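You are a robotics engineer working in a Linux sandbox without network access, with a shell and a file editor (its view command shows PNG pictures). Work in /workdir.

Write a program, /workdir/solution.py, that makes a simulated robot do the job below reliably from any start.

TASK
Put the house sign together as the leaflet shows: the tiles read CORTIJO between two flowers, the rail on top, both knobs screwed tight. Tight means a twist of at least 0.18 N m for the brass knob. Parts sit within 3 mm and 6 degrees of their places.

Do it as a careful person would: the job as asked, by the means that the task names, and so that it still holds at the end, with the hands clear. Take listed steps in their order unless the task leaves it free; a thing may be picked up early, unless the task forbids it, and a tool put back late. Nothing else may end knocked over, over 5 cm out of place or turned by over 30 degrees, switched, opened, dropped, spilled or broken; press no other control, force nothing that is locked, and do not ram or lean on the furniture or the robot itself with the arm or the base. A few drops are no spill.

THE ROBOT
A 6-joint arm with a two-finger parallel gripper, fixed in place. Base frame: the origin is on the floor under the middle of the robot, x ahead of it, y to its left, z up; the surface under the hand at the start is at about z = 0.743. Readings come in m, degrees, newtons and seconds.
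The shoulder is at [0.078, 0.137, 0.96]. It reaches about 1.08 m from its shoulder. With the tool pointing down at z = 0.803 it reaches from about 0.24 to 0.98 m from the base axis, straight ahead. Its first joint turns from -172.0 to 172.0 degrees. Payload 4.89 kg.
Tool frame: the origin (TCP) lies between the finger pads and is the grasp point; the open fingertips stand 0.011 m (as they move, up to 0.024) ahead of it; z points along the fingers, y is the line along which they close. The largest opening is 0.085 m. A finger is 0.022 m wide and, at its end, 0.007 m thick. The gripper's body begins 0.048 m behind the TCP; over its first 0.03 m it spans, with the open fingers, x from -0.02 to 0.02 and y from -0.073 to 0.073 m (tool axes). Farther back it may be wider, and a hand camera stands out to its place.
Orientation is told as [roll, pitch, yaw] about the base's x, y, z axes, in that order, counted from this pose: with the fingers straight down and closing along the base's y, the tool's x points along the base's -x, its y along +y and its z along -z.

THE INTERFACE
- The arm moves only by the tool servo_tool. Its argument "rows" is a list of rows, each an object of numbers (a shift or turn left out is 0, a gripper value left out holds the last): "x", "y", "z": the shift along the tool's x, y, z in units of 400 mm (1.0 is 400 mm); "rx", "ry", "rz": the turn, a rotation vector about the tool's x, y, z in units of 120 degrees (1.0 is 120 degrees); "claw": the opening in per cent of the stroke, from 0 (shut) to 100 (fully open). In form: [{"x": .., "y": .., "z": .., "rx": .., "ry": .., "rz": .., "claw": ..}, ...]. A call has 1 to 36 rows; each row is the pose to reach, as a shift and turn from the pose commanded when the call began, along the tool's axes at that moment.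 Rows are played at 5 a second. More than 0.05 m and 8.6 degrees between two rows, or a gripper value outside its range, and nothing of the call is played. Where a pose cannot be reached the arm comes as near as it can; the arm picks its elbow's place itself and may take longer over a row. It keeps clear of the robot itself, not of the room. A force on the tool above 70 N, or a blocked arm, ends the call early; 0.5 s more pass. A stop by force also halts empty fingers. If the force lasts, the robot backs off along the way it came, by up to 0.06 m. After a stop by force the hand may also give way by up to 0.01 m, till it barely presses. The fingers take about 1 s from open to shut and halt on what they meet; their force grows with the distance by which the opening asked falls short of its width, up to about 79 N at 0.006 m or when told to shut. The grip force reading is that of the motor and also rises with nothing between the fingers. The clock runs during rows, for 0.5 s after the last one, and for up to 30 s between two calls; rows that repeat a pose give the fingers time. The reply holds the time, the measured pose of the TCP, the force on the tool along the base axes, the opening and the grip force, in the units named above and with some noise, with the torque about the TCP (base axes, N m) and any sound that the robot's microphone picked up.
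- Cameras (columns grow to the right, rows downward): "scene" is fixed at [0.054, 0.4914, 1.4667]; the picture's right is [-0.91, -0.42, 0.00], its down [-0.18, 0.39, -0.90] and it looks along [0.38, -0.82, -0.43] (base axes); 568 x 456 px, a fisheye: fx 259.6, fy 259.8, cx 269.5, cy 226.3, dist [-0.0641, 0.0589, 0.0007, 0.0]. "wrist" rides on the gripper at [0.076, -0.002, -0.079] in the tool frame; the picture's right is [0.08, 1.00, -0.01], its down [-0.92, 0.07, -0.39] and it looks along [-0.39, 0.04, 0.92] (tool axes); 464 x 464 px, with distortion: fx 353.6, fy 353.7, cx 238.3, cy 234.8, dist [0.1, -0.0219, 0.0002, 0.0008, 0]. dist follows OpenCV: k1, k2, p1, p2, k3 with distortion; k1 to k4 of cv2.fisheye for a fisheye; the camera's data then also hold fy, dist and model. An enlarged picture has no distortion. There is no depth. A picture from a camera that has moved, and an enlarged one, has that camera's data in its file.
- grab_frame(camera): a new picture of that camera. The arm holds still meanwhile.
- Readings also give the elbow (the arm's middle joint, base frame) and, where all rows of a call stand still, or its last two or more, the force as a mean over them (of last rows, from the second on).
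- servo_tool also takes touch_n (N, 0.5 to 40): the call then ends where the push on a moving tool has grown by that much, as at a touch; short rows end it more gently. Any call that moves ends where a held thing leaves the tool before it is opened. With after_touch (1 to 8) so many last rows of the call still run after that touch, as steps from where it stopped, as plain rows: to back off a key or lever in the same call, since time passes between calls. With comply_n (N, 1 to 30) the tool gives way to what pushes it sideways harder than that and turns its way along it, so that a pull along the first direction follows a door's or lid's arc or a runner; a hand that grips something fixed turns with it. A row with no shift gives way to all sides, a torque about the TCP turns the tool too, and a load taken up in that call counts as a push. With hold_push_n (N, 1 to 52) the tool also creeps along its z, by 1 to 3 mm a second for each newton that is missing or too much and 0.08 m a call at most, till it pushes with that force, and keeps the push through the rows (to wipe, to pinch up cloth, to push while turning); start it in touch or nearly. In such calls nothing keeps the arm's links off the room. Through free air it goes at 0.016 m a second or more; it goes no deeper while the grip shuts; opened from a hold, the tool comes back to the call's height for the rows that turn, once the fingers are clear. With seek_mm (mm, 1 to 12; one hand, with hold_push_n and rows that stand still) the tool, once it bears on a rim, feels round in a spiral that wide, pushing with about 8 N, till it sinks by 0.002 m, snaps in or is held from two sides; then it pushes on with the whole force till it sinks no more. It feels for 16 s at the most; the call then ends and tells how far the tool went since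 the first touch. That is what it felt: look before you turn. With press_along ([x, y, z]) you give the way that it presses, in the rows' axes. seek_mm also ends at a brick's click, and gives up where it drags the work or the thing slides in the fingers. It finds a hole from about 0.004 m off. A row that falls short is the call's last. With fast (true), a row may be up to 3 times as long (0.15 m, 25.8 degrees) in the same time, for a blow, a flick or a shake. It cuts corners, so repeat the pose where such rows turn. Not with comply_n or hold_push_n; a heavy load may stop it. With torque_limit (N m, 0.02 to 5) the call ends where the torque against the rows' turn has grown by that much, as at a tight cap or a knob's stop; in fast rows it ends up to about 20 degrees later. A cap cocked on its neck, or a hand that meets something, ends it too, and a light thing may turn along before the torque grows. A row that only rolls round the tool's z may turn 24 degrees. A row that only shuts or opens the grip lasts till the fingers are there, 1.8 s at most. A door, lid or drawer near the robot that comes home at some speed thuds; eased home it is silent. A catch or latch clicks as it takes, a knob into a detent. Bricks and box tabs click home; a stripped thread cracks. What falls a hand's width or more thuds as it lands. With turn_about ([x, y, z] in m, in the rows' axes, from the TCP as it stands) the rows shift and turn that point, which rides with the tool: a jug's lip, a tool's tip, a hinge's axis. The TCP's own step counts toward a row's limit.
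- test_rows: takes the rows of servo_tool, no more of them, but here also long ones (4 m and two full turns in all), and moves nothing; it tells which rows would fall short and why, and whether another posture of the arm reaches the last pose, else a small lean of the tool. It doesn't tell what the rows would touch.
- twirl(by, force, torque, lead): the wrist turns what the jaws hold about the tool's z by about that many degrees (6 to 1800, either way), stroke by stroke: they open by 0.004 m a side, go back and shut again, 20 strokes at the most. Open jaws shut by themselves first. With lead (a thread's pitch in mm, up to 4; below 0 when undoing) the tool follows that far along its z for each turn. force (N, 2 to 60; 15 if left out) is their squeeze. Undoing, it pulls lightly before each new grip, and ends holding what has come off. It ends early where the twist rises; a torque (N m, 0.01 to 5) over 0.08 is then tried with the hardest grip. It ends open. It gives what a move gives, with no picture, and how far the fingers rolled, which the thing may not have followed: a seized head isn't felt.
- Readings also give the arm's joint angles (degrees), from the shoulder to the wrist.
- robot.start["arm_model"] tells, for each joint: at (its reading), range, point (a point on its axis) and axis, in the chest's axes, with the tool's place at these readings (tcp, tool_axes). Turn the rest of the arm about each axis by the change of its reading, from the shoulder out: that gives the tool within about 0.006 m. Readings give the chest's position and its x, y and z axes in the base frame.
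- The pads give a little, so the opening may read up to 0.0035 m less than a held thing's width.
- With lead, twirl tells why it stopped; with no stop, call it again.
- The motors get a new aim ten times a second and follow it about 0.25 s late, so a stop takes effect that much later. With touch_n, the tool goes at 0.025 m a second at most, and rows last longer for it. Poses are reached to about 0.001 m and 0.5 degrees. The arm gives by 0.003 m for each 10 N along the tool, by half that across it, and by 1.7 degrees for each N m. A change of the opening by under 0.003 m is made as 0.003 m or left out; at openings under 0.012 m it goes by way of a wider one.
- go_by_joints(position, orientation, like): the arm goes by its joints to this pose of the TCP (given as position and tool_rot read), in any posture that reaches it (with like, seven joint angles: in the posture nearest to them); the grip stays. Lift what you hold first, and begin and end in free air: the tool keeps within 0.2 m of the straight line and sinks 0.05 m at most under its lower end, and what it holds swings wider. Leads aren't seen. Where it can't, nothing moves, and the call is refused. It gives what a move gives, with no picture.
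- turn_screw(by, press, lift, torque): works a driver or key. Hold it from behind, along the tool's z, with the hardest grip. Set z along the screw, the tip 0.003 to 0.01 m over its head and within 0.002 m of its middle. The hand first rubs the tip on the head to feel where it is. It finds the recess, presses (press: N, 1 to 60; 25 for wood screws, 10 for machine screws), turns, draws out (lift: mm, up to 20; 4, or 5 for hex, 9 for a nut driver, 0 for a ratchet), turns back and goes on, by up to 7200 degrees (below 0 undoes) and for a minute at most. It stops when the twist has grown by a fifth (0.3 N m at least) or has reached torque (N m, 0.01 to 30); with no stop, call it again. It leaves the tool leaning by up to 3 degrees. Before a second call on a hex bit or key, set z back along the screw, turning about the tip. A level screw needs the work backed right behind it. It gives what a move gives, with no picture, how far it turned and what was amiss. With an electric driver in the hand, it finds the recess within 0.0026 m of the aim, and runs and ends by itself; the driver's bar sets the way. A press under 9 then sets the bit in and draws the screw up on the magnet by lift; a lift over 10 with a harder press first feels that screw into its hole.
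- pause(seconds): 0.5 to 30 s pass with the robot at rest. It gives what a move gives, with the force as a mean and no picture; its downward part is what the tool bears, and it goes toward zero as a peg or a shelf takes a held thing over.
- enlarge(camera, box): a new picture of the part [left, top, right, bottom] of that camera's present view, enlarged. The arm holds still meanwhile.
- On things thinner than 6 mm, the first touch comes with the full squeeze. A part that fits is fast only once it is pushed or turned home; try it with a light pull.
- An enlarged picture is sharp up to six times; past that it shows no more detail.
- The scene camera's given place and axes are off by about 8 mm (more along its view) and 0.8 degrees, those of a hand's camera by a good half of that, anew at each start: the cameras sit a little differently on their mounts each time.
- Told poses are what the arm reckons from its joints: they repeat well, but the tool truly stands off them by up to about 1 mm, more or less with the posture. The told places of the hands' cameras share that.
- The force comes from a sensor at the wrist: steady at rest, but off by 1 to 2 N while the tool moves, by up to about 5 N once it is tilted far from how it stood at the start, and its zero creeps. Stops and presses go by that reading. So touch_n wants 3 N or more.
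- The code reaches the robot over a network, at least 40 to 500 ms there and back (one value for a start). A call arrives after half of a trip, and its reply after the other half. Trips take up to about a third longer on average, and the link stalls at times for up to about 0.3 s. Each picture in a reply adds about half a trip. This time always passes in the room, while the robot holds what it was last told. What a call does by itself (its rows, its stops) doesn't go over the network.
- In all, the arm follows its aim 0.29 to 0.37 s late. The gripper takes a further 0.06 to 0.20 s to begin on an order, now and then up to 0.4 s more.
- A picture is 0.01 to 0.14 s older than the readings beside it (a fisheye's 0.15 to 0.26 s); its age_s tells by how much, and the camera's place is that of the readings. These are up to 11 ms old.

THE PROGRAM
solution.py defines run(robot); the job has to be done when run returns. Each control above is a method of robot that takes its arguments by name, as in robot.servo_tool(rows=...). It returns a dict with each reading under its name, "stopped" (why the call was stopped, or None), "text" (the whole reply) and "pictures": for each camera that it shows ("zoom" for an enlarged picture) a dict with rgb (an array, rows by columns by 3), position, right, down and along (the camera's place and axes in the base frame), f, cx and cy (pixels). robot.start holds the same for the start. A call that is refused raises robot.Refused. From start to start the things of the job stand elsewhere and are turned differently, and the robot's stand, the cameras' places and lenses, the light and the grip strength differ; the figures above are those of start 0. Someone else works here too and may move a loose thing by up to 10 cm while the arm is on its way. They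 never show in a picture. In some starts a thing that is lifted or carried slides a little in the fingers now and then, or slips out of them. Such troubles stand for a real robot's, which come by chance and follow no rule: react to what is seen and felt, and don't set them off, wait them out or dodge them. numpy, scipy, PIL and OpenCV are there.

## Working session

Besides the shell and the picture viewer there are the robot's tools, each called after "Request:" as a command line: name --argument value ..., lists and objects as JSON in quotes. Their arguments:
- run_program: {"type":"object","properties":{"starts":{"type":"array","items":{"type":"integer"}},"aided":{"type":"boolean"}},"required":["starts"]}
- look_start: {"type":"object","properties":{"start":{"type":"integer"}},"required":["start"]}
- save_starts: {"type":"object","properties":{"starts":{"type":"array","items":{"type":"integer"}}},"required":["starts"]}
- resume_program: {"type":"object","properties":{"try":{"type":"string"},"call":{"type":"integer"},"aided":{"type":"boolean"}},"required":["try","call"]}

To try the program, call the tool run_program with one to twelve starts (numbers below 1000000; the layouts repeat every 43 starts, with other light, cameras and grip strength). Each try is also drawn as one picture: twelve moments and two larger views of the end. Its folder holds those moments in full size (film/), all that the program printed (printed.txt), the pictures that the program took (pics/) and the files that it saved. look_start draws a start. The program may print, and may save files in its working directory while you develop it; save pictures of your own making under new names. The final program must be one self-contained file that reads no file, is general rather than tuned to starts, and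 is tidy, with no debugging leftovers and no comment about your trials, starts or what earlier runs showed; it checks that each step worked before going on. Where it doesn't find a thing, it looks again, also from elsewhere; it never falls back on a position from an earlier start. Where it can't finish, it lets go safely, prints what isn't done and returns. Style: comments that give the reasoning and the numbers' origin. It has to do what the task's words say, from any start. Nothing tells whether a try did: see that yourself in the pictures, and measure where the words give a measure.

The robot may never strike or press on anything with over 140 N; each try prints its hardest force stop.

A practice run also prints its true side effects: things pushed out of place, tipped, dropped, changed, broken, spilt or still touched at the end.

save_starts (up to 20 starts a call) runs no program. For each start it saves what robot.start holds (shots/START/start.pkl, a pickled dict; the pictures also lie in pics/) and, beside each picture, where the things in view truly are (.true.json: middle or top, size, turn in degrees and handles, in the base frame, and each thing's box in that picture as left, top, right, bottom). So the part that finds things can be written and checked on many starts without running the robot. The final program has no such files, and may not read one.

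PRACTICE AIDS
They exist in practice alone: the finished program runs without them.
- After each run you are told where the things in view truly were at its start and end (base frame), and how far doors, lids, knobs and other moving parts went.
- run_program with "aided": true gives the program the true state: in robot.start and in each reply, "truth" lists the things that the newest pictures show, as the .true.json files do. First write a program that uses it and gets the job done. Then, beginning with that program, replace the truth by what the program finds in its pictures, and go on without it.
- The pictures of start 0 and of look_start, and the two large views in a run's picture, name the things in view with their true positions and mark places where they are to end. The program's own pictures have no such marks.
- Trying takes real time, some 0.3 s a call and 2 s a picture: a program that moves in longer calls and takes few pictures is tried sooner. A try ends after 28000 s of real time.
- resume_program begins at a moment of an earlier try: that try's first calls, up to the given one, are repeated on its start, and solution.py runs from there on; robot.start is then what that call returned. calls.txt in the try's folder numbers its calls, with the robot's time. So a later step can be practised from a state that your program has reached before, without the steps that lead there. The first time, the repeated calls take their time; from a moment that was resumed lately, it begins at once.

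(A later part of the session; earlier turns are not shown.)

```bash
cd /workdir && cat src/70_grasp.py src/85_hand.py
```

```text
# ---------------------------------------------------------------- ways to take hold

class Grasp:
    """The fingers close along the line across on a point of the thing, with their tips depth beyond it. They
    point down, but for a tilt round that line. lean tips the hand sideways; a standing tile follows that as the
    fingers shut, other things are held by their edges. All lengths are given in mm."""

    def __init__(self, thing, point, across, width, gap, depth, lift, tilt=0, lean=0, cost=0.0):
        self.width = width * MM * thing.scale
        self.opening, self.lift = min(STROKE, self.width + 2 * gap * MM), lift * MM
        self.cost = cost + abs(tilt) / 8 + (lean / 3) ** 2
        point, (along, _, up) = thing.out(np.array(point) * MM), pad_axes(across).T
        axes = pad_axes(across) @ pointing(0, tilt)
        square = Pose(point - (tip_reach(self.width) - depth * MM) * axes[:, 2], axes)
        tool = square.turned(lean * along, point)
        tips = tool.out(corners(box(11.5, self.opening / 2 / MM + 8, (0, tip_reach(self.width) / MM))))
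        rise = max(0, thing.corners()[:, 2].min() + 2 * MM - tips[:, 2].min()) * up / up[2]  # keeps them off the table
        shut = square if thing.shape is TILE and thing.stands else tool
        self.tool = thing.pose.inverse() * tool.shifted(rise)  # the tool in the thing's coordinates
        self.hold = shut.shifted(rise).inverse() * thing.pose  # the held thing in the tool's


def tile_grasps(tile):
    """By the faces. Between close neighbours the fingers open less, go in only with their thin ends,
    or keep to one side."""
    return [Grasp(tile, (x, 0, TILE_HEIGHT - depth), side * tile.pose.R[:, 1], TILE_THICK, gap, 0, 70, tilt, lean,
                  abs(x) / 4 + (7 - gap) / 3 + (22 - depth) / 4)
            for side, x, (gap, depth), tilt, lean in product(
                (1, -1), (0, -4, 4, -9, 9, -13, 13, -17, 17), ((7, 22), (3.5, 22), (3.5, 4)), range(-32, 33, 8),
                (0, -4, 4, -8, 8))]


def rail_grasps(rail, offsets=(0, -15, 15), leans=(0,)):
    """Across the middle, where it balances."""
    return [Grasp(rail, (x, 0, 0), side * rail.pose.R[:, 1], RAIL_WIDTH, gap, 6, 30, tilt, lean,
                  (x / 12) ** 2 + (8 - gap) / 2)
            for side, x, gap, tilt, lean in product((1, -1), offsets, (8, 3), range(-42, 43, 6), leans)]


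def awkward_rail_grasps(rail):
    """Off its middle or by its edges it may tip or slip, so these are best used low over the table."""
    return rail_grasps(rail, range(-60, 61, 15), (0, -4, 4, -8, 8, -12, 12))


def frame_grasps(frame):
    """Across both walls of its channel."""
    return [Grasp(frame, (0, 0, 18), side * frame.pose.R[:, 1], 14.5, 9, 8, 30, tilt)
            for side, tilt in product((1, -1), range(-30, 31, 6))]


def knob_grasps(knob, tilts=(0,)):
    """By the band, from any side. The knob is round, so in the hand it is the same from all of them."""
    grasps = []
    for yaw, gap, tilt in product(range(0, 360, 15), (9, 4), tilts):
        across = knob.pose.R @ towards(yaw + 90)
        grasps.append(Grasp(knob, (0, 0, 11.5), across, KNOB_WIDTH, gap, 8.5, 45, tilt, cost=(9 - gap) / 4))
        grasps[-1].hold = grasps[-1].hold * upright((0, 0, 0), yaw)
    return grasps


def fitting_grasps(thing):
    """The grasps from which the thing can go straight into the sign."""
    if thing.shape is RAIL:
        return rail_grasps(thing) if thing.pose.R[2, 2] > 0.65 else []
    return (tile_grasps if thing.shape is TILE else knob_grasps)(thing) if thing.stands else []


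def fallen_grasps(thing):
    """A tile or knob that doesn't stand is taken across any of its widths that lies nearly level."""
    if thing.shape is KNOB:
        height, widths = 15.5, [(thing.pose.R[:, 1], KNOB_WIDTH)]
    else:
        height, widths = TILE_HEIGHT / 2, zip(thing.pose.R.T, (TILE_WIDTH, TILE_THICK, TILE_HEIGHT))
    return [Grasp(thing, (0, 0, height), side * across, width, gap, 5.5, 45, tilt, cost=(9 - gap) / 4)
            for (across, width), side, gap, tilt in product(widths, (1, -1), (9, 4), range(-60, 61, 15))
            if abs(across[2]) < 0.6]


def detours(bench, thing):
    """Moves on the table that make a thing easier to fit, the most helpful first: grasps, and goals for them."""
    places = bench.free_places(thing)
    if thing.shape is RAIL:
        # It tips from its side onto its lips at 43 degrees, and from its back onto its side at 62. Over the
        # table the hand can't lean that far, so it takes hold leaning the other way.
        roll = 90 * round(heading(thing.pose.R[2, :0:-1]) / 90)
        axis, width, lean = (2, RAIL_THICK + RAIL_LIP, 22) if abs(roll) == 90 else (1, RAIL_WIDTH, 16)
        if not roll:
            yield awkward_rail_grasps(thing), [thing.resting(place.R @ turn(yaw * Z), place.p)
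                                               for place in places for yaw in (0, 180)]
        for by, lean in [(lean + 46, lean), (0, 0)] * bool(roll):
            yield ([Grasp(thing, (x, 0, -1), side * thing.pose.R[:, axis], width + lean / 10, 4, -2, 30, tilt,
                          way * lean, (x / 12) ** 2)
                    for side, way, x, tilt in product((1, -1), (1, -1), range(-45, 46, 15), range(-30, 31, 10))],
                   [thing.resting(place.R @ turn(yaw * Z) @ turn((roll - np.sign(roll) * by) * X),
                                  place.p + by / 9 * MM * Z) for place in places for yaw in (0, 180)])
        return
    standing = [place * upright((0, 0, 0), yaw) for place in places for yaw in range(0, 360, 30)]
    if thing.stands:
        yield tile_grasps(thing) if thing.shape is TILE else knob_grasps(thing, range(-24, 25, 8)), standing
        return
    yield fallen_grasps(thing), standing
    # With its top end towards the robot, the hand has the most room to lean over that end.
    yield fallen_grasps(thing), [
        thing.resting(turn((bench.arm.bearing(place.p) + 180) * Z) @ ON_SIDE @ turn(roll * Z), place.p)
        for place in places for roll in range(0, 360, 90)]


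def plans(bench, thing, grasps, goals):
    """Grasps that work both where the thing is and at one of the goals: cost, grasp, the goal's number."""
    for grasp in sorted(grasps, key=lambda grasp: grasp.cost):
        cost = grasp.cost + bench.crowding(thing.pose * grasp.tool, grasp, thing)
        if cost < np.inf:
            roll = bench.arm.posture(thing.pose * grasp.tool)[2]
            tools = [goal * grasp.hold.inverse() for goal in goals]
            costs = [bench.crowding(tool, grasp, thing) + abs(bench.arm.posture(tool)[2] - roll) / 300
                     + (norm(swing(-Z, tool.R[:, 2])) / 45) ** 4 + 0.5 * number / len(tools) for number, tool in enumerate(tools)]
            if min(costs, default=np.inf) < np.inf:
                yield cost + min(costs), grasp, int(np.argmin(costs))


def best_plan(bench, thing, grasps, goals):
    return min(islice(plans(bench, thing, grasps, goals), 24), key=lambda plan: plan[0], default=None)


def stud_overreach(arm, frame):
    """The fingers must point straight down over both studs, from 2 cm above a knob's first place there."""
    tools = [Pose(frame.out(np.array([end * STUD, 0, STUD_TOP + 45]) * MM), DOWN) for end in (-1, 1)]
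    return max(map(arm.overreach, tools))


def rail_overreach(arm, rail):
    """The hand must get at the rail's middle, leaning only along it."""
    axes = [pointing(rail.pose.yaw + side, tilt) for side in (0, 180) for tilt in (-36, 36)]
    return min(arm.overreach(Pose(rail.pose.p + 0.03 * Z - 0.02 * tool[:, 2], tool)) for tool in axes)


def nearer_places(bench, bar, overreach):
    """A few poses that bring the frame or the rail within reach by the shortest free
    way, and leave room to grip the other parts."""
    low, high = bar.shape.boxes[:, 0].min(0), bar.shape.boxes[:, 1].max(0)
    rim = strokes(box_lines(np.array([low, np.append(high[:2], low[2] + 6 * MM)]), foot=False), 8 * MM)[0]

    def after(move, share=1.0):
        return bar.moved(bar.pose * upright(share * MM * np.append(move[:2], 0), share * move[2]))

    def works(move):
        moved = after(move)
        if overreach(bench.arm, moved) > -6 * MM or bench.room.beyond(moved.out(rim)).max() > 0.015:
            return False
        way = np.concatenate([after(move, share).out(rim) for share in (0.25, 0.5, 0.75)])
        return (all(other.distance(moved.out(rim)).min() > 0.01 for other in bench.things(but=bar))
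                and all(other is bar or moved.distance(other.middle) > 0.038 and other.distance(way).min() > 3 * MM
                        for other in bench.parts()))

    moves = sorted(product(range(-210, 211, 15), range(-120, 121, 8), range(-24, 25, 2)),
                   key=lambda move: norm(np.array(move) * (1, 1, 2)))
    return [after(move).pose for move in islice(filter(works, moves), 8)]

# ---------------------------------------------------------------- picking and placing

class Hand:
    """Takes things, carries them and sets them down, looking and feeling at each stage."""

    def __init__(self, scout):
        self.scout, self.bench, self.arm, self.lens = scout, scout.bench, scout.arm, scout.lens
        self.grasp, self.origin = None, None  # of what it holds

    def pick(self, thing, grasp):
        arm, bench = self.arm, self.bench
        bench.travel(bench.raised(thing.pose * grasp.tool), min(STROKE, grasp.opening + 0.02))
        # A last look, with the hand turned as it will grip. The middle of a long part tells only how far aside it is.
        long = thing.shape in (FRAME, RAIL)
        view = self.lens.look() if long else self.lens.look(thing.corners(), 15 * MM)
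        spin = 0 if long or thing.shape is KNOB and thing.stands else 5
        fit(thing, [view], (4, 2, 1.2), (0 if long else 5, 5, 0, 0, 0, spin, 0), bench.parts(), turn(thing.pose.yaw * Z))
        if not thing.seen(0.1):
            self.scout.lose(thing)
            raise Trouble(f"the {thing.name} isn't where it was")
        tool = thing.pose * grasp.tool
        clear, above = way_up(tool, grasp.lift)
        bench.go(above, step=0.02, opening=grasp.opening)
        arrived = arm.move(clear, tool, step=5 * MM, touch_n=6) or norm(arm.pose.p - tool.p) < 2 * MM
        if not arrived:
            tips = arm.pose.out([(0, side * (arm.opening / 2 + 4 * MM), tip_reach(arm.opening)) for side in (-1, 1)])
            bench.clutter += [Thing(BUMP, Pose(tip, pad_axes(tool.R[:, 1])), 1.0) for tip in tips]
        if not arrived or not -3.5 * MM < arm.grip(0) - grasp.width < 2.5 * MM:  # the pads give by up to 3.5 mm
            felt = f"the fingers shut to {arm.opening / MM:.1f} mm" if arrived else "the hand was stopped"
            arm.grip(grasp.opening)
            arm.move(*way_up(arm.pose, grasp.lift), step=0.01)
            self.scout.lose(thing)
            raise Trouble(f"{felt} at the {thing.name}")
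        # The hand may have stopped a little off; across the fingers the grip takes that up.
        hold = grasp.hold.shifted(arm.pose.into(tool.p) * (1, 0, 1))
        bench.strike(thing)
        bench.held, self.grasp, self.origin = thing.moved(hold), grasp, thing.pose
        bench.go(arm.pose.shifted(15 * MM * Z), step=5 * MM)
        bench.go(arm.pose.at_height(above.p[2]), step=0.015)

    def tool_for(self, goal):
        return goal * self.bench.held.pose.inverse()

    def carry(self, goal):
        """Brings the thing high over the goal and sees how it sits in the fingers now."""
        arm, bench = self.arm, self.bench
        bench.travel(bench.raised(self.tool_for(goal)))
        if arm.opening < self.grasp.width - 3.5 * MM:
            raise Trouble(f"the {bench.held.name} has left the fingers")
        held, long, axes = bench.in_hand()[0], bench.held.shape is RAIL, pad_axes(arm.pose.R[:, 1])
        held.shape = WHOLE_TILE if held.shape is TILE else held.shape
        view = self.lens.look(held.corners(), 15 * MM)
        still = fit(held, [view], (1.5, 1), (0, 1, 0, 0, 0, 1 if long else 0, 0), axes=axes)
        # Things slide down. A tile shows too few edges to tell its tilt as well, and the rail's ends are out of sight.
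        slid = best_of(fit(still.moved(still.pose.shifted(-sink * MM * axes[:, 2])), [view], (2, 1),
                           (0, 0, 3, 0, 0, 0, 0), axes=axes) for sink in range(-4, 21, 4))
        fit(slid, [view], (1.5, 1), (0, 0, 3, 0, 5, 0, 0) if long else (2, 0, 3, 0, 0, 0, 0), axes=axes)
        print('  hold', (still.pose.into(slid.pose.p) * 1000).round(1), turn_of(still.pose.R.T @ slid.pose.R).round(1), '%.2f %.2f' % (still.match, slid.match), true_hold(bench))  #DEV
        has_slid = slid.match > still.match + 0.15 and norm(slid.pose.p - still.pose.p) > 2 * MM
        bench.held.pose = arm.pose.inverse() * (slid if has_slid else still).pose

    def lower(self, goal, entry, touch):
        """Straight down from entry above the goal until it touches. Returns how far short of the goal that is."""
        arm, tool = self.arm, self.tool_for(goal)
        self.bench.go(tool.shifted((entry + 5 * MM) * Z), step=0.015)
        self.bench.go(tool.shifted(entry * Z))  # a short last move is the most exact
        arm.move(arm.pose.at_height(tool.p[2] - 4 * MM), step=2 * MM, touch_n=touch)
        print('  lower', (goal.into((arm.pose * self.bench.held.pose).p) * 1000).round(1), arm.reply['stopped'])  #DEV
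        return arm.pose.p[2] - tool.p[2]

    def insert(self, goal, entry, slack, touch, shifts):
        """Lowers the thing at each of the shifts (x and y in mm, yaw) in turn, until it gets within slack of the goal."""
        for x, y, yaw in shifts:
            if self.lower(goal * upright((x * MM, y * MM, 0), yaw), entry, touch) < slack:
                return
            self.bench.go(self.arm.pose.at_height(self.tool_for(goal).p[2] + entry), step=5 * MM)
        raise Trouble(f"the {self.bench.held.name} doesn't go down into its place")

    def release(self, goal):
        """Lets go and rises. Returns the thing, entered as standing at the goal."""
        arm, bench = self.arm, self.bench
        thing, bench.held = bench.held.moved(goal), None
        if thing.shape is FRAME:
            bench.frame = thing
        else:
            bench.loose.append(thing)
        arm.grip(self.grasp.opening)
        bench.go(*map(arm.drawn_in, way_up(arm.pose, self.grasp.lift)), step=0.012)
        return thing

    def nudge(self, bar, grasps, goals):
        """Moves the frame or the rail a short way, low over the table. Tells whether there was a way to."""
        plan = best_plan(self.bench, bar, grasps, goals)
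        if plan:
            _, grasp, number = plan
            self.pick(bar, grasp)
            self.bench.go(self.tool_for(goals[number]).shifted(grasp.lift * Z), step=0.01, degrees=2)
            self.insert(goals[number], 0.015, 5 * MM, 10 if bar.shape is FRAME else 6, [(0, 0, 0)])
            self.bench.note_place(self.release(goals[number]))
        return bool(plan)

    def rearrange(self, thing):
        """Moves a part on the table so that it is easier to fit, and sees how it has come to rest.
        Tells whether there was a way to."""
        for grasps, goals in detours(self.bench, thing):
            plan = best_plan(self.bench, thing, grasps, goals)
            if plan:
                _, grasp, number = plan
                self.pick(thing, grasp)
                self.carry(goals[number])
                self.insert(goals[number], 0.02, 4 * MM, 4, [(0, 0, 0)])
                self.scout.lose(self.release(goals[number]))
                self.scout.take_stock()
                return True
        return False

    def fetch(self, name, goals):
        """Takes a part so that it can go to one of the goals, and returns which. A part that lies
        on its side is stood up first, and one that is awkward to get at is first moved to a free place."""
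        for _ in range(6):  # a tile that lies on its face may take five moves
            things = sorted((thing for thing in self.bench.loose if thing.name == name),
                            key=lambda thing: (not thing.stands, norm(thing.pose.p - goals[0].p)))
            for thing in things:
                plan = best_plan(self.bench, thing, fitting_grasps(thing), goals)
                if plan:
                    self.pick(thing, plan[1])
                    return plan[2]
            if not any(map(self.rearrange, things)):
                break
        raise Trouble(f"there is no way to take the {name} to its place")

    def put_away(self):
        """After trouble: sets down what the hand still holds, or notes where it was lost."""
        arm, bench = self.arm, self.bench
        if not bench.held:
            return
        arm.feel()
        held = bench.in_hand()[0]
        axes = levelled(held.pose.R)
        if arm.opening < 3 * MM:  # thinner than any part
            bench.held = None
            self.scout.lose(held.moved(held.resting(axes, np.append(held.middle[:2], bench.table))))
            return
        places = [] if held.shape is FRAME else bench.free_places(held)
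        goals = (held.resting(place.R @ turn((yaw - held.pose.yaw) * Z) @ axes, place.p)
                 for place in places for yaw in range(0, 360, 180 if held.shape is RAIL else 45))
        goal = next((goal for goal in goals if bench.crowding(self.tool_for(goal), self.grasp, None) < 3), self.origin)
        tool = self.tool_for(goal)
        bench.travel(bench.raised(tool))
        # It may hang lower than is known, so all of the way down is felt.
        arm.move(tool.shifted(self.grasp.lift * Z), tool.shifted(-4 * MM * Z), step=4 * MM, touch_n=5)
        self.scout.lose(self.release(goal))
```

```bash
cd /workdir && cat src/90_job.py; cat dev/hooks.py dev/drop.py
```

```text
# ---------------------------------------------------------------- the job

THREAD_PITCH = 1 * MM  # M6
TIGHT = 0.18  # N m


class Job:
    """The leaflet's steps. Each one checks its result, and can be tried again after Trouble."""

    def __init__(self, robot):
        self.arm = Arm(robot)
        self.bench = Bench(self.arm, Lens(self.arm))
        self.scout = Scout(self.bench)
        self.hand = Hand(self.scout)

    def steps(self):
        yield "finding the parts", self.scout.take_stock
        yield "bringing the frame within reach", self.bring_frame_near
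        for number, name in enumerate(SIGN):
            yield f"tile {number + 1} ({name})", partial(self.set_tile, number)
        yield "the rail", self.set_rail
        for end, side in ((-1, "left"), (1, "right")):
            yield f"starting the {side} knob", partial(self.start_knob, end)
            yield f"tightening the {side} knob", partial(self.tighten_knob, end)
        yield "the last check of the tiles", self.proofread

    def seat(self, x, z, yaw=0):
        """A pose in the frame's coordinates, from nominal millimetres."""
        return upright(np.array([x, 0, z]) * MM * self.bench.frame.scale, yaw)

    def over(self, seat, along=0):
        """Carries the held part over its seat. Returns the seat's pose as it is seen from there,
        which takes out the arm's own error. Only near an end does that show how far along it is."""
        bench, frame = self.bench, self.bench.frame
        self.hand.carry(frame.pose * seat)
        seen = fit(frame.moved(frame.pose), [bench.lens.look()], (3, 1.5, 1), (along, 2, 0, 0, 0, 0, 0),
                   bench.assembly(frame)[1:] + bench.in_hand(), frame.pose.R)
        print('  over', (frame.pose.into(seen.pose.p) * 1000).round(1), '%.2f' % seen.match)  #DEV
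        if not seen.seen(0.2):  # iron on iron is faint, the more so in the hand's shadow
            self.scout.lose(frame)
            raise Trouble("the frame isn't where it was")
        return seen.pose * seat

    def accept(self, key, part, seat):
        """Enters a part as fitted if it was seen down in its seat. Pockets and studs leave only a millimetre
        of play, so what can be amiss is its height and its tilt; 3 mm and 6 degrees are allowed."""
        place = self.bench.frame.pose * seat
        offset = part.middle - part.moved(place).middle
        print('  accept', part.name, (place.into(part.pose.p) * 1000).round(1), turn_of(place.R.T @ part.pose.R).round(1), '%.2f' % part.match)  #DEV
        if not part.seen(0.1):
            self.scout.lose(part)
            raise Trouble(f"the {part.name} isn't seen in its place")
        if abs(offset[2]) > 2.5 * MM or norm(offset) > 5 * MM or part.pose.angle_to(place) > 4:
            raise Trouble(f"the {part.name} doesn't sit right")
        self.bench.loose.remove(part)
        self.bench.fitted[key] = part.moved(seat)

    def bring_frame_near(self):
        """The knobs can only be turned with the fingers straight down, so the frame may have to come nearer."""
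        bench, frame = self.bench, self.bench.frame
        if stud_overreach(self.arm, frame) < 0:
            return
        if not self.hand.nudge(frame, frame_grasps(frame), nearer_places(bench, frame, stud_overreach)):
            raise Trouble("there is no room to bring the frame nearer")
        self.scout.check_frame()
        if stud_overreach(self.arm, bench.frame) > 0:
            raise Trouble("a stud is still out of reach")

    def see_tile(self, tile):
        """A tile in the frame as a view of its face shows it: where it sits, and what it reads."""
        bench = self.bench
        screens = [other for other in bench.assembly(bench.frame) if norm(other.pose.p - tile.pose.p) > 5 * MM]
        view = self.scout.inspect(tile.out(FACE[::12, ::15]), slanting(tile.pose.yaw + 90, 42), 0.03, screens=screens)
        # The walls hold it in y. Its glazed border could pass for its top, but it reads only at its true height.
        for rise in (0, 4, 8, 12):
            seen = fit(tile.moved(tile.pose.shifted(rise * MM * Z)), [view], (3, 1.5, 1), (3, 0, 3, 0, 4, 0, 0),
                       screens, tile.pose.R)
            seen.name = read_face(seen, [view], screens)
            if seen.name in SIGN:
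                break
        return seen

    def set_tile(self, number):
        seat = self.seat((number - len(SIGN) // 2) * PITCH, POCKET_FLOOR)
        place = Thing(TILE, self.bench.frame.pose * seat, self.bench.frame.scale)
        stray = next((other for other in self.bench.loose if other.name != SIGN[number] and overlaps(place, other)), None)
        if stray and not self.hand.rearrange(stray):
            raise Trouble(f"the {stray.name} is in the way")
        self.hand.fetch(SIGN[number], [place.pose])
        goal = self.over(seat)
        # A pocket leaves half a millimetre all round. A tile that rubs in it drops home when it is let go.
        self.hand.insert(goal, 31 * MM, 4 * MM, 7, [(0, 0, 0), (1, 0, 0), (-1, 0, 0), (0, 1, 0), (0, -1, 0),
                                                    (2, 0, 0), (-2, 0, 0), (3.5, 0, 0), (-3.5, 0, 0)])
        tile = self.hand.release(goal)
        seen = self.see_tile(tile)
        tile.pose, tile.match = seen.pose, seen.match * (seen.name == tile.name)
        self.accept(("tile", number), tile, seat)

    def checked_rail(self):
        rail = next(thing for thing in self.bench.loose if thing.shape is RAIL)
        if not self.scout.measure(rail, others=self.bench.parts()).seen(0.1):
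            self.scout.lose(rail)
            raise Trouble("the rail isn't where it was")
        return rail

    def set_rail(self):
        self.scout.check_frame()
        bench, frame, rail = self.bench, self.bench.frame, self.checked_rail()
        seats = [self.seat(0, POST_TOP, yaw) for yaw in (0, 180)]  # it fits either way round
        goals = [frame.pose * seat for seat in seats]
        if (rail.stands and rail_overreach(self.arm, rail) > 0
                and self.hand.nudge(rail, awkward_rail_grasps(rail), nearer_places(bench, rail, rail_overreach))):
            self.checked_rail()
        seat = seats[self.hand.fetch("rail", goals)]
        goal = self.over(seat)
        # The holes find the studs from 1.5 mm off; on a stud's tip the rail stops 15 mm high.
        shifts = sorted(product((0, -2, 2, -4, 4), (0, -1.5, 1.5), (0, -0.5, 0.5)),
                        key=lambda shift: norm(np.array(shift) * (1, 1.5, 4.5)))
        self.hand.insert(goal, 25 * MM, 6 * MM, 6, shifts[:21])
        rail = self.hand.release(goal)
        self.scout.check_frame()
        side = min((-90, 90), key=lambda side: abs(wrap(rail.pose.yaw + side - self.arm.bearing(rail.pose.p))))
        views = [self.scout.inspect(rail.out(end * STUD * MM * X), slanting(rail.pose.yaw + side, slant), 0.04)
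                 for end, slant in ((-1, 0), (-1, 45), (1, 45), (1, 0))]
        seen = best_of(fit(rail.moved(frame.pose * seat.shifted(rise * MM * Z)), views, (4, 2, 1),
                           (2, 2, 5, 0, 2, 1, 0), axes=rail.pose.R) for rise in (0, 6, 12))
        rail.pose, rail.match = seen.pose, seen.match
        self.accept("rail", rail, seat)

    def start_knob(self, end):
        """Sets a knob on a stud and gives it the first turn without letting go."""
        self.scout.check_frame()
        arm, bench, frame = self.arm, self.bench, self.bench.frame
        height = STUD_TOP - 5.5  # its countersink takes in that much of the stud before the threads meet
        first = arm.posture(Pose(frame.out(end * STUD * MM * X), DOWN))[1]
        seat = self.seat(end * STUD, height, first + 160 - frame.pose.yaw)  # with the last joint wound right back
        self.hand.fetch("knob", [frame.pose * seat])
        goal = self.over(seat, along=2)
        tool = self.hand.tool_for(goal)
        self.hand.lower(goal, 11 * MM, 4)
        for seek in ({}, {"seek_mm": 3}):  # on the edge of its countersink a push centres it; seeking drags the frame
            if arm.pose.p[2] - tool.p[2] > 2 * MM:
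                arm.play([arm.pose] * 8, hold_push_n=8, **seek)
                print('  seek', seek, ((arm.pose.p - tool.p) * 1000).round(1), arm.force)  #DEV
        if not -5 * MM < arm.pose.p[2] - tool.p[2] < 2 * MM:
            raise Trouble("the knob doesn't go onto the stud")
        arm.spin(165 - arm.roll, 10, hold_push_n=4, torque_limit=0.2)
        show(arm, '  turned'); print('  ', ((arm.pose.p - tool.p) * 1000).round(1), arm.reply['stopped'])  #DEV
        # A light pull: a thread that has taken holds the hand back. 7 N would lift that end of the sign.
        arm.move(arm.pose.shifted(1 * MM * Z))
        if arm.move(arm.pose.shifted(5 * MM * Z), step=0.5 * MM, touch_n=5):
            raise Trouble("the knob's thread hasn't taken")
        show(arm, '  pulled'); print('  ', ((arm.pose.p - tool.p) * 1000).round(1), arm.reply['stopped'])  #DEV
        knob = self.hand.release(goal)
        bench.loose.remove(knob)
        bench.fitted["knob", end] = knob.moved(seat)

    def knob_gap(self, end):
        """How far the knob's foot is seen above the rail."""
        bench, frame = self.bench, self.bench.frame
        knob = bench.fitted["knob", end]
        centre = knob.moved(frame.pose * knob.pose).middle
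        views = [self.scout.inspect(centre, slanting(self.arm.bearing(centre) + yaw, 40), 0.035) for yaw in (-60, 60)]
        seat = frame.pose * self.seat(end * STUD, POST_TOP + RAIL_THICK)
        seen = best_of(fit(knob.moved(seat.shifted(rise * MM * Z)), views, (4, 2, 1), (3, 3, 3, 0, 0, 0, 0))
                       for rise in (0, 5))
        print('  gap', (seat.into(seen.pose.p) * 1000).round(1), '%.2f' % seen.match)  #DEV
        if not seen.seen(0.1):
            del bench.fitted["knob", end]
            self.scout.lose(seen)
            raise Trouble("the knob isn't on its stud")
        return seen.pose.p[2] - seat.p[2]

    def wrench(self, zero):
        """Turns on in small steps and returns the twist reached. That rises by 0.02 N m a degree, until
        the pads slip or the sign turns along. Single readings chatter by 0.1 N m, so four are averaged."""
        readings, twists = [0, 0, 0], [0]
        while twists[-1] < TIGHT + 0.12 and self.arm.roll < 160:
            self.arm.spin(2 if max(readings[-3:]) > 0.08 else 5)
            readings.append(self.arm.torque[2] - zero)
            twists.append(np.mean(readings[-4:]))
            if max(twists[-8:]) < max(twists) > 0.12:
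                break
        print('  twists', np.round(readings[3:], 2).tolist(), zero)  #DEV
        return max(twists)

    def tighten_knob(self, end):
        """Strokes with a soft grip, which slips harmlessly when the knob comes down on the rail,
        then small steps with the hardest grip until the twist is there."""
        if ("knob", end) not in self.bench.fitted:
            self.start_knob(end)
        self.scout.check_frame()
        self.knob_gap(end)
        arm, bench, frame = self.arm, self.bench, self.bench.frame
        width = KNOB_WIDTH * MM * frame.scale
        place = frame.out(np.array([end * STUD, 0, POST_TOP + RAIL_THICK + 4]) * MM) + tip_reach(width) * Z
        tool = Pose(place, pointing(arm.posture(Pose(place, DOWN))[1] + 165))

        def regrip(opening):
            arm.grip(width + 12 * MM)
            arm.spin(-165 - arm.roll)
            bench.go(tool)
            if abs(arm.grip(opening) - width) > 3.5 * MM:
                raise Trouble(f"the fingers shut to {arm.opening / MM:.1f} mm at the knob")

        bench.travel(bench.raised(tool), width + 16 * MM)
        try:
            bench.go(tool, step=5 * MM, touch_n=6)
            turned = 0
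            while turned < 9 * 360:  # seven turns bring it down
                regrip(width - 2 * MM)
                free = arm.spin(330, 15, THREAD_PITCH, torque_limit=0.1)
                turned += max(arm.roll + 165, 60)
                print('  stroke', arm.roll, arm.opening, arm.reply['grip_force'], arm.force, arm.torque, arm.reply['stopped'])  #DEV
                if not free and "torque" in arm.reply["stopped"]:
                    break
            arm.grip(width + 12 * MM)
            arm.spin(-165 - arm.roll)
            arm.feel()
            zero = arm.torque[2]
            regrip(0)
            twist = self.wrench(zero)
        finally:
            arm.grip(width + 16 * MM)
            arm.move(arm.drawn_in(arm.pose.shifted(0.045 * Z)), step=0.012)
        self.scout.check_frame()
        if self.knob_gap(end) > 2 * MM:
            raise Trouble("the knob isn't down on the rail")
        if twist < TIGHT + 0.03:  # the zero of the reading is that uncertain
            raise Trouble(f"the twist rose to only {twist:.2f} N m")
        print(f"Knob tightened to {twist:.2f} N m.")

    def proofread(self):
        self.scout.check_frame()
        for number, name in enumerate(SIGN):
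            tile = self.bench.fitted["tile", number]
            if self.see_tile(tile.moved(self.bench.frame.pose * tile.pose)).name != name:
                raise Trouble(f"tile {number + 1} reads wrong")

    def attempt(self, name, step):
        """Tries a step up to five times. Tells whether it worked."""
        for tries in range(5):
            try:
                self.hand.put_away()
                if tries and self.bench.frame:
                    self.scout.check_frame()
                if tries == 3:
                    self.bench.loose, self.scout.lost = [], []  # something else may have moved: see everything afresh
                self.scout.take_stock()
                step()
                return True
            except (Trouble, self.arm.robot.Refused) as trouble:
                print(f"Trouble with {name}: {trouble}.")
        return False

    def withdraw(self):
        """Ends with empty fingers, high up between the robot and the work."""
        try:
            self.hand.put_away()
            bearing = self.arm.bearing(self.arm.wrist(self.arm.pose))
            self.bench.travel(Pose(self.arm.around(0.55, bearing, self.bench.table + 0.3), pointing(bearing, 10)))
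        except (Trouble, self.arm.robot.Refused) as trouble:
            print(f"The hand could not be taken clear: {trouble}.")


def run(robot):
    job = Job(robot)
    steps = list(job.steps())
    while steps and job.attempt(*steps[0]):
        steps.pop(0)
    job.withdraw()
    print("Not done: " + ", ".join(name for name, _ in steps) + "." if steps else "The sign is put together.")

# ---- development hooks
import pickle, time, traceback
SHOTS=[]; TAG=['']; JOB=[]; FITS=[]; CALLS=[0]
np.set_printoptions(suppress=True,precision=4,linewidth=200)
_look=Lens.look
def look(self,*a,**k):
    rob=self.arm.robot; box={}
    class P:
        def enlarge(s,**kk): box['r']=rob.enlarge(**kk); return box['r']
    self.arm.robot=P()
    try: v=_look(self,*a,**k)
    finally: self.arm.robot=rob
    st=[f.name for f in traceback.extract_stack()[:-1]]
    SHOTS.append(dict(pic=box['r']['pictures']['zoom'],truth=box['r'].get('truth'),tool=(v.tool.p,v.tool.R),opening=self.arm.opening,mount=(self.mount.p,self.mount.R),tag=[n for n in st if n not in ('inspect','<listcomp>','sweep','w')][-1],stack=st[-5:]))
    v.index=len(SHOTS)-1
    return v
Lens.look=look
_fit=fit
def fit(thing,views,*a,**k):
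    p0=thing.pose; _fit(thing,views,*a,**k)
    st=[f.name for f in traceback.extract_stack()[:-1] if f.name not in ('<genexpr>','best_of','<listcomp>')]
    FITS.append(dict(by=st[-1],shape=[n for n,v in globals().items() if v is thing.shape][:1],views=[getattr(v,'index',-1) for v in views],p0=(p0.p,p0.R),p=(thing.pose.p,thing.pose.R),scale=thing.scale,match=thing.match,name=thing.name))
    return thing
def save(**extra): pickle.dump(dict(shots=SHOTS,fits=FITS,**extra),open('shots.pkl','wb'))
def T(r,name): return [t for t in r['truth'] if name in t['name']]
def show(a,tag=''):
    r=a.reply
    print(tag,r['clock'],r['position'],r['tool_rot'],'F',r.get('mean force',r['contact_force']),'T',r['torque'],'w',r['gripper_width'],r['grip_force'],extras(r) or '')
def extras(r): return {k:v for k,v in r.items() if k not in ('mean force','clock','position','tool_rot','contact_force','torque','gripper_width','grip_force','stopped','text','joint angles','elbow','chest position','chest axes','truth','pictures','arm_model') and not k.startswith('joints allow')}
def wrapm(cls,name,before=None,after=None):
    f=getattr(cls,name)
    def w(self,*a,**k):
        if before: before(self,*a,**k)
        r=f(self,*a,**k)
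        if after: after(self,r,*a,**k)
        return r
    setattr(cls,name,w)
T0=time.time()
def _note(self,r,reply):
    CALLS[0]+=1
    e={k:v for k,v in extras(reply).items() if 'changed by as much' not in str(v) and 'torque grew' not in str(v)}
    if e: print('   !',CALLS[0]+len(SHOTS),reply['clock'],reply['position'],reply['gripper_width'],str(e)[:170])
wrapm(Arm,'note',after=_note)
wrapm(Job,'__init__',after=lambda s,r,*a:JOB.append(s))
def tp(t): return dict(shape=[n for n,v in globals().items() if v is t.shape][0],p=t.pose.p.round(5).tolist(),r=turn_of(t.pose.R).round(3).tolist(),s=round(float(t.scale),5),name=t.name)
STATES=[]
def state(j):
    b=j.bench
    return dict(call=CALLS[0]+len(SHOTS),table=float(b.table),mount=(b.lens.mount.p.tolist(),turn_of(b.lens.mount.R).tolist()),bearing=j.scout.bearing and float(j.scout.bearing),frame=b.frame and tp(b.frame),loose=[tp(t) for t in b.loose],holders=[tp(t) for t in b.clutter],fitted={k:tp(t) for k,t in b.fitted.items()},top=b.top.outline.tolist(),room=b.room.outline.tolist())
def _att(s,name,step):
    STATES.append(dict(state(s),step=name)); print('==',name,'call',CALLS[0]+len(SHOTS),'pic',len(SHOTS),'t',s.arm.reply['clock'],'real %.0f'%(time.time()-T0))
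wrapm(Job,'attempt',before=_att)
def near_truth(t):
    for s in SHOTS[::-1]:
        c=[u for u in s['truth'] or [] if norm(np.array(u['centre'][:2])-t.middle[:2])<0.015 and 'holder' not in u['name']]
        if c: return '| true %s %s yaw %s tilt %s z %s'%(c[0]['name'],((t.middle-c[0]['centre'])[:2]*1000).round(1),c[0]['yaw'],c[0]['tilt'],c[0]['foot_top_z'][0])
    return ''
def desc(t): return '%s %s yaw %.1f up %.2f m %.2f %s'%(t.name,t.pose.p,t.pose.yaw if t.stands else heading(t.pose.R[:,2]),t.pose.R[2,2],t.match,near_truth(t))
wrapm(Scout,'enter',before=lambda s,t:print('  enter',len(SHOTS),desc(t)))
wrapm(Scout,'find_frame',after=lambda s,r,*a:print('  frame',s.bench.frame and (desc(s.bench.frame),round(float(s.bench.frame.scale),4)),'table %.4f'%s.bench.table))
wrapm(Scout,'spot_frame',after=lambda s,r:print('  bearing %.1f'%r))
def lastfit():
    f=FITS[-1]; return '%s %s m %.2f'%((Pose(*f['p0']).into(f['p'][0])*1000).round(1),turn_of(f['p0'][1].T@f['p'][1]).round(2),f['match'])
wrapm(Scout,'measure',after=lambda s,r,*a,**k:print('  measure',r.name,lastfit()))
def _g(s,thing,point,yaw,width,gap,depth,lift,tilt=0,lean=0,cost=0.0): s.d='x%d g%.0f z%.0f w%.0f t%d l%d'%(point[0],gap,point[2]-depth,width,tilt,lean)
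wrapm(Grasp,'__init__',before=_g)
wrapm(Hand,'pick',after=lambda s,r,t,g:print('  picked',t.name,g.d,'look',lastfit(),'w %.1f'%((s.arm.opening-g.width)*1000)))
def true_hold(b):
    t=b.in_hand()[0]; c=[u for u in SHOTS[-1]['truth'] or [] if norm(np.array(u['centre'])-t.middle)<0.03]
    if not c: return ''
    d=(c[0]['centre']-t.middle)@t.pose.R*1000-[0,0,{KNOB:4.5,RAIL:-3.75}.get(t.shape,0)]
    return 'TRUE %s tilt %s'%(d.round(1),c[0]['tilt'])+(' SLIP' if norm(d)>2.8 or 1<c[0]['tilt']<88 else '')
import builtins, io
LOG=open('log.txt','w')
def print(*a):
    b=io.StringIO(); builtins.print(*a,file=b); s=b.getvalue(); LOG.write(s); LOG.flush()
    if s[:2] not in ('  ','==') or 'SLIP' in s or 'sound' in s or 'thud' in s: builtins.print(s.strip()[:110])
_run=run
def run(robot):
    try: _run(robot)
    finally:
        try:
            JOB[0].bench.lens.look()
        finally: save(states=STATES)
        print('real %.0f'%(time.time()-T0),'pics',len(SHOTS),'calls',CALLS[0])

# ---- dev: forced drops and falsified records
_carry=Hand.carry
SEEN=Counter(); MOVES={}
def dev_rng(arm,k): return np.random.default_rng(int(abs(arm.robot.start['position'][0]*1e4+arm.robot.start['position'][1]*1e4))+k+SEED)
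def carry(self,goal):
    name=self.bench.held.name; SEEN[name]+=1; rng=dev_rng(self.arm,SEEN.total())
    if (name,SEEN[name]) in DROPS:
        if rng.random()<0.5:
            a=self.bench.raised(self.arm.pose); self.bench.go(a)
            path=self.arm.between(a,self.bench.raised(self.tool_for(goal)),0.03,7)
            self.arm.play(path[:1+int(rng.uniform(0.0,0.95)*len(path))])
        else: self.bench.go(self.arm.drawn_in(self.arm.pose.shifted([*rng.uniform(-.004,.004,2),0.08-self.grasp.lift])).turned(rng.uniform(-5,5,3)))
        self.arm.grip(self.arm.opening+0.012); self.arm.grip(0)
        print('  FORCED DROP',name,self.arm.pose.p)
        raise Trouble('forced')
    return _carry(self,goal)
Hand.carry=carry
def _mv(s,name,step):
    for key,what in MOVES.items():
        if key in name:
            rng=dev_rng(s.arm,len(STATES))
            for t in s.bench.parts():
                if t.name==what: t.pose=t.pose.turned(rng.uniform(-20,20)*Z,t.middle).shifted(rng.uniform(.02,.1)*towards(rng.uniform(90,270))); print('  FORCED MOVE',what)
wrapm(Job,'attempt',before=_mv)
_print=print; NF=[0]
def print(*a):
    if 'forced' in str(a[0]) or 'thud' in str(a): return LOG.write(str(a)+'\n')
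    _print(*a); NF[0]+='not found' in str(a[0]) or 'no way' in str(a[0])
    if NF[0]==2: NF[0]=3; raise KeyboardInterrupt
__run=_run
def _run(robot):
    try: __run(robot)
    except KeyboardInterrupt: pass
```

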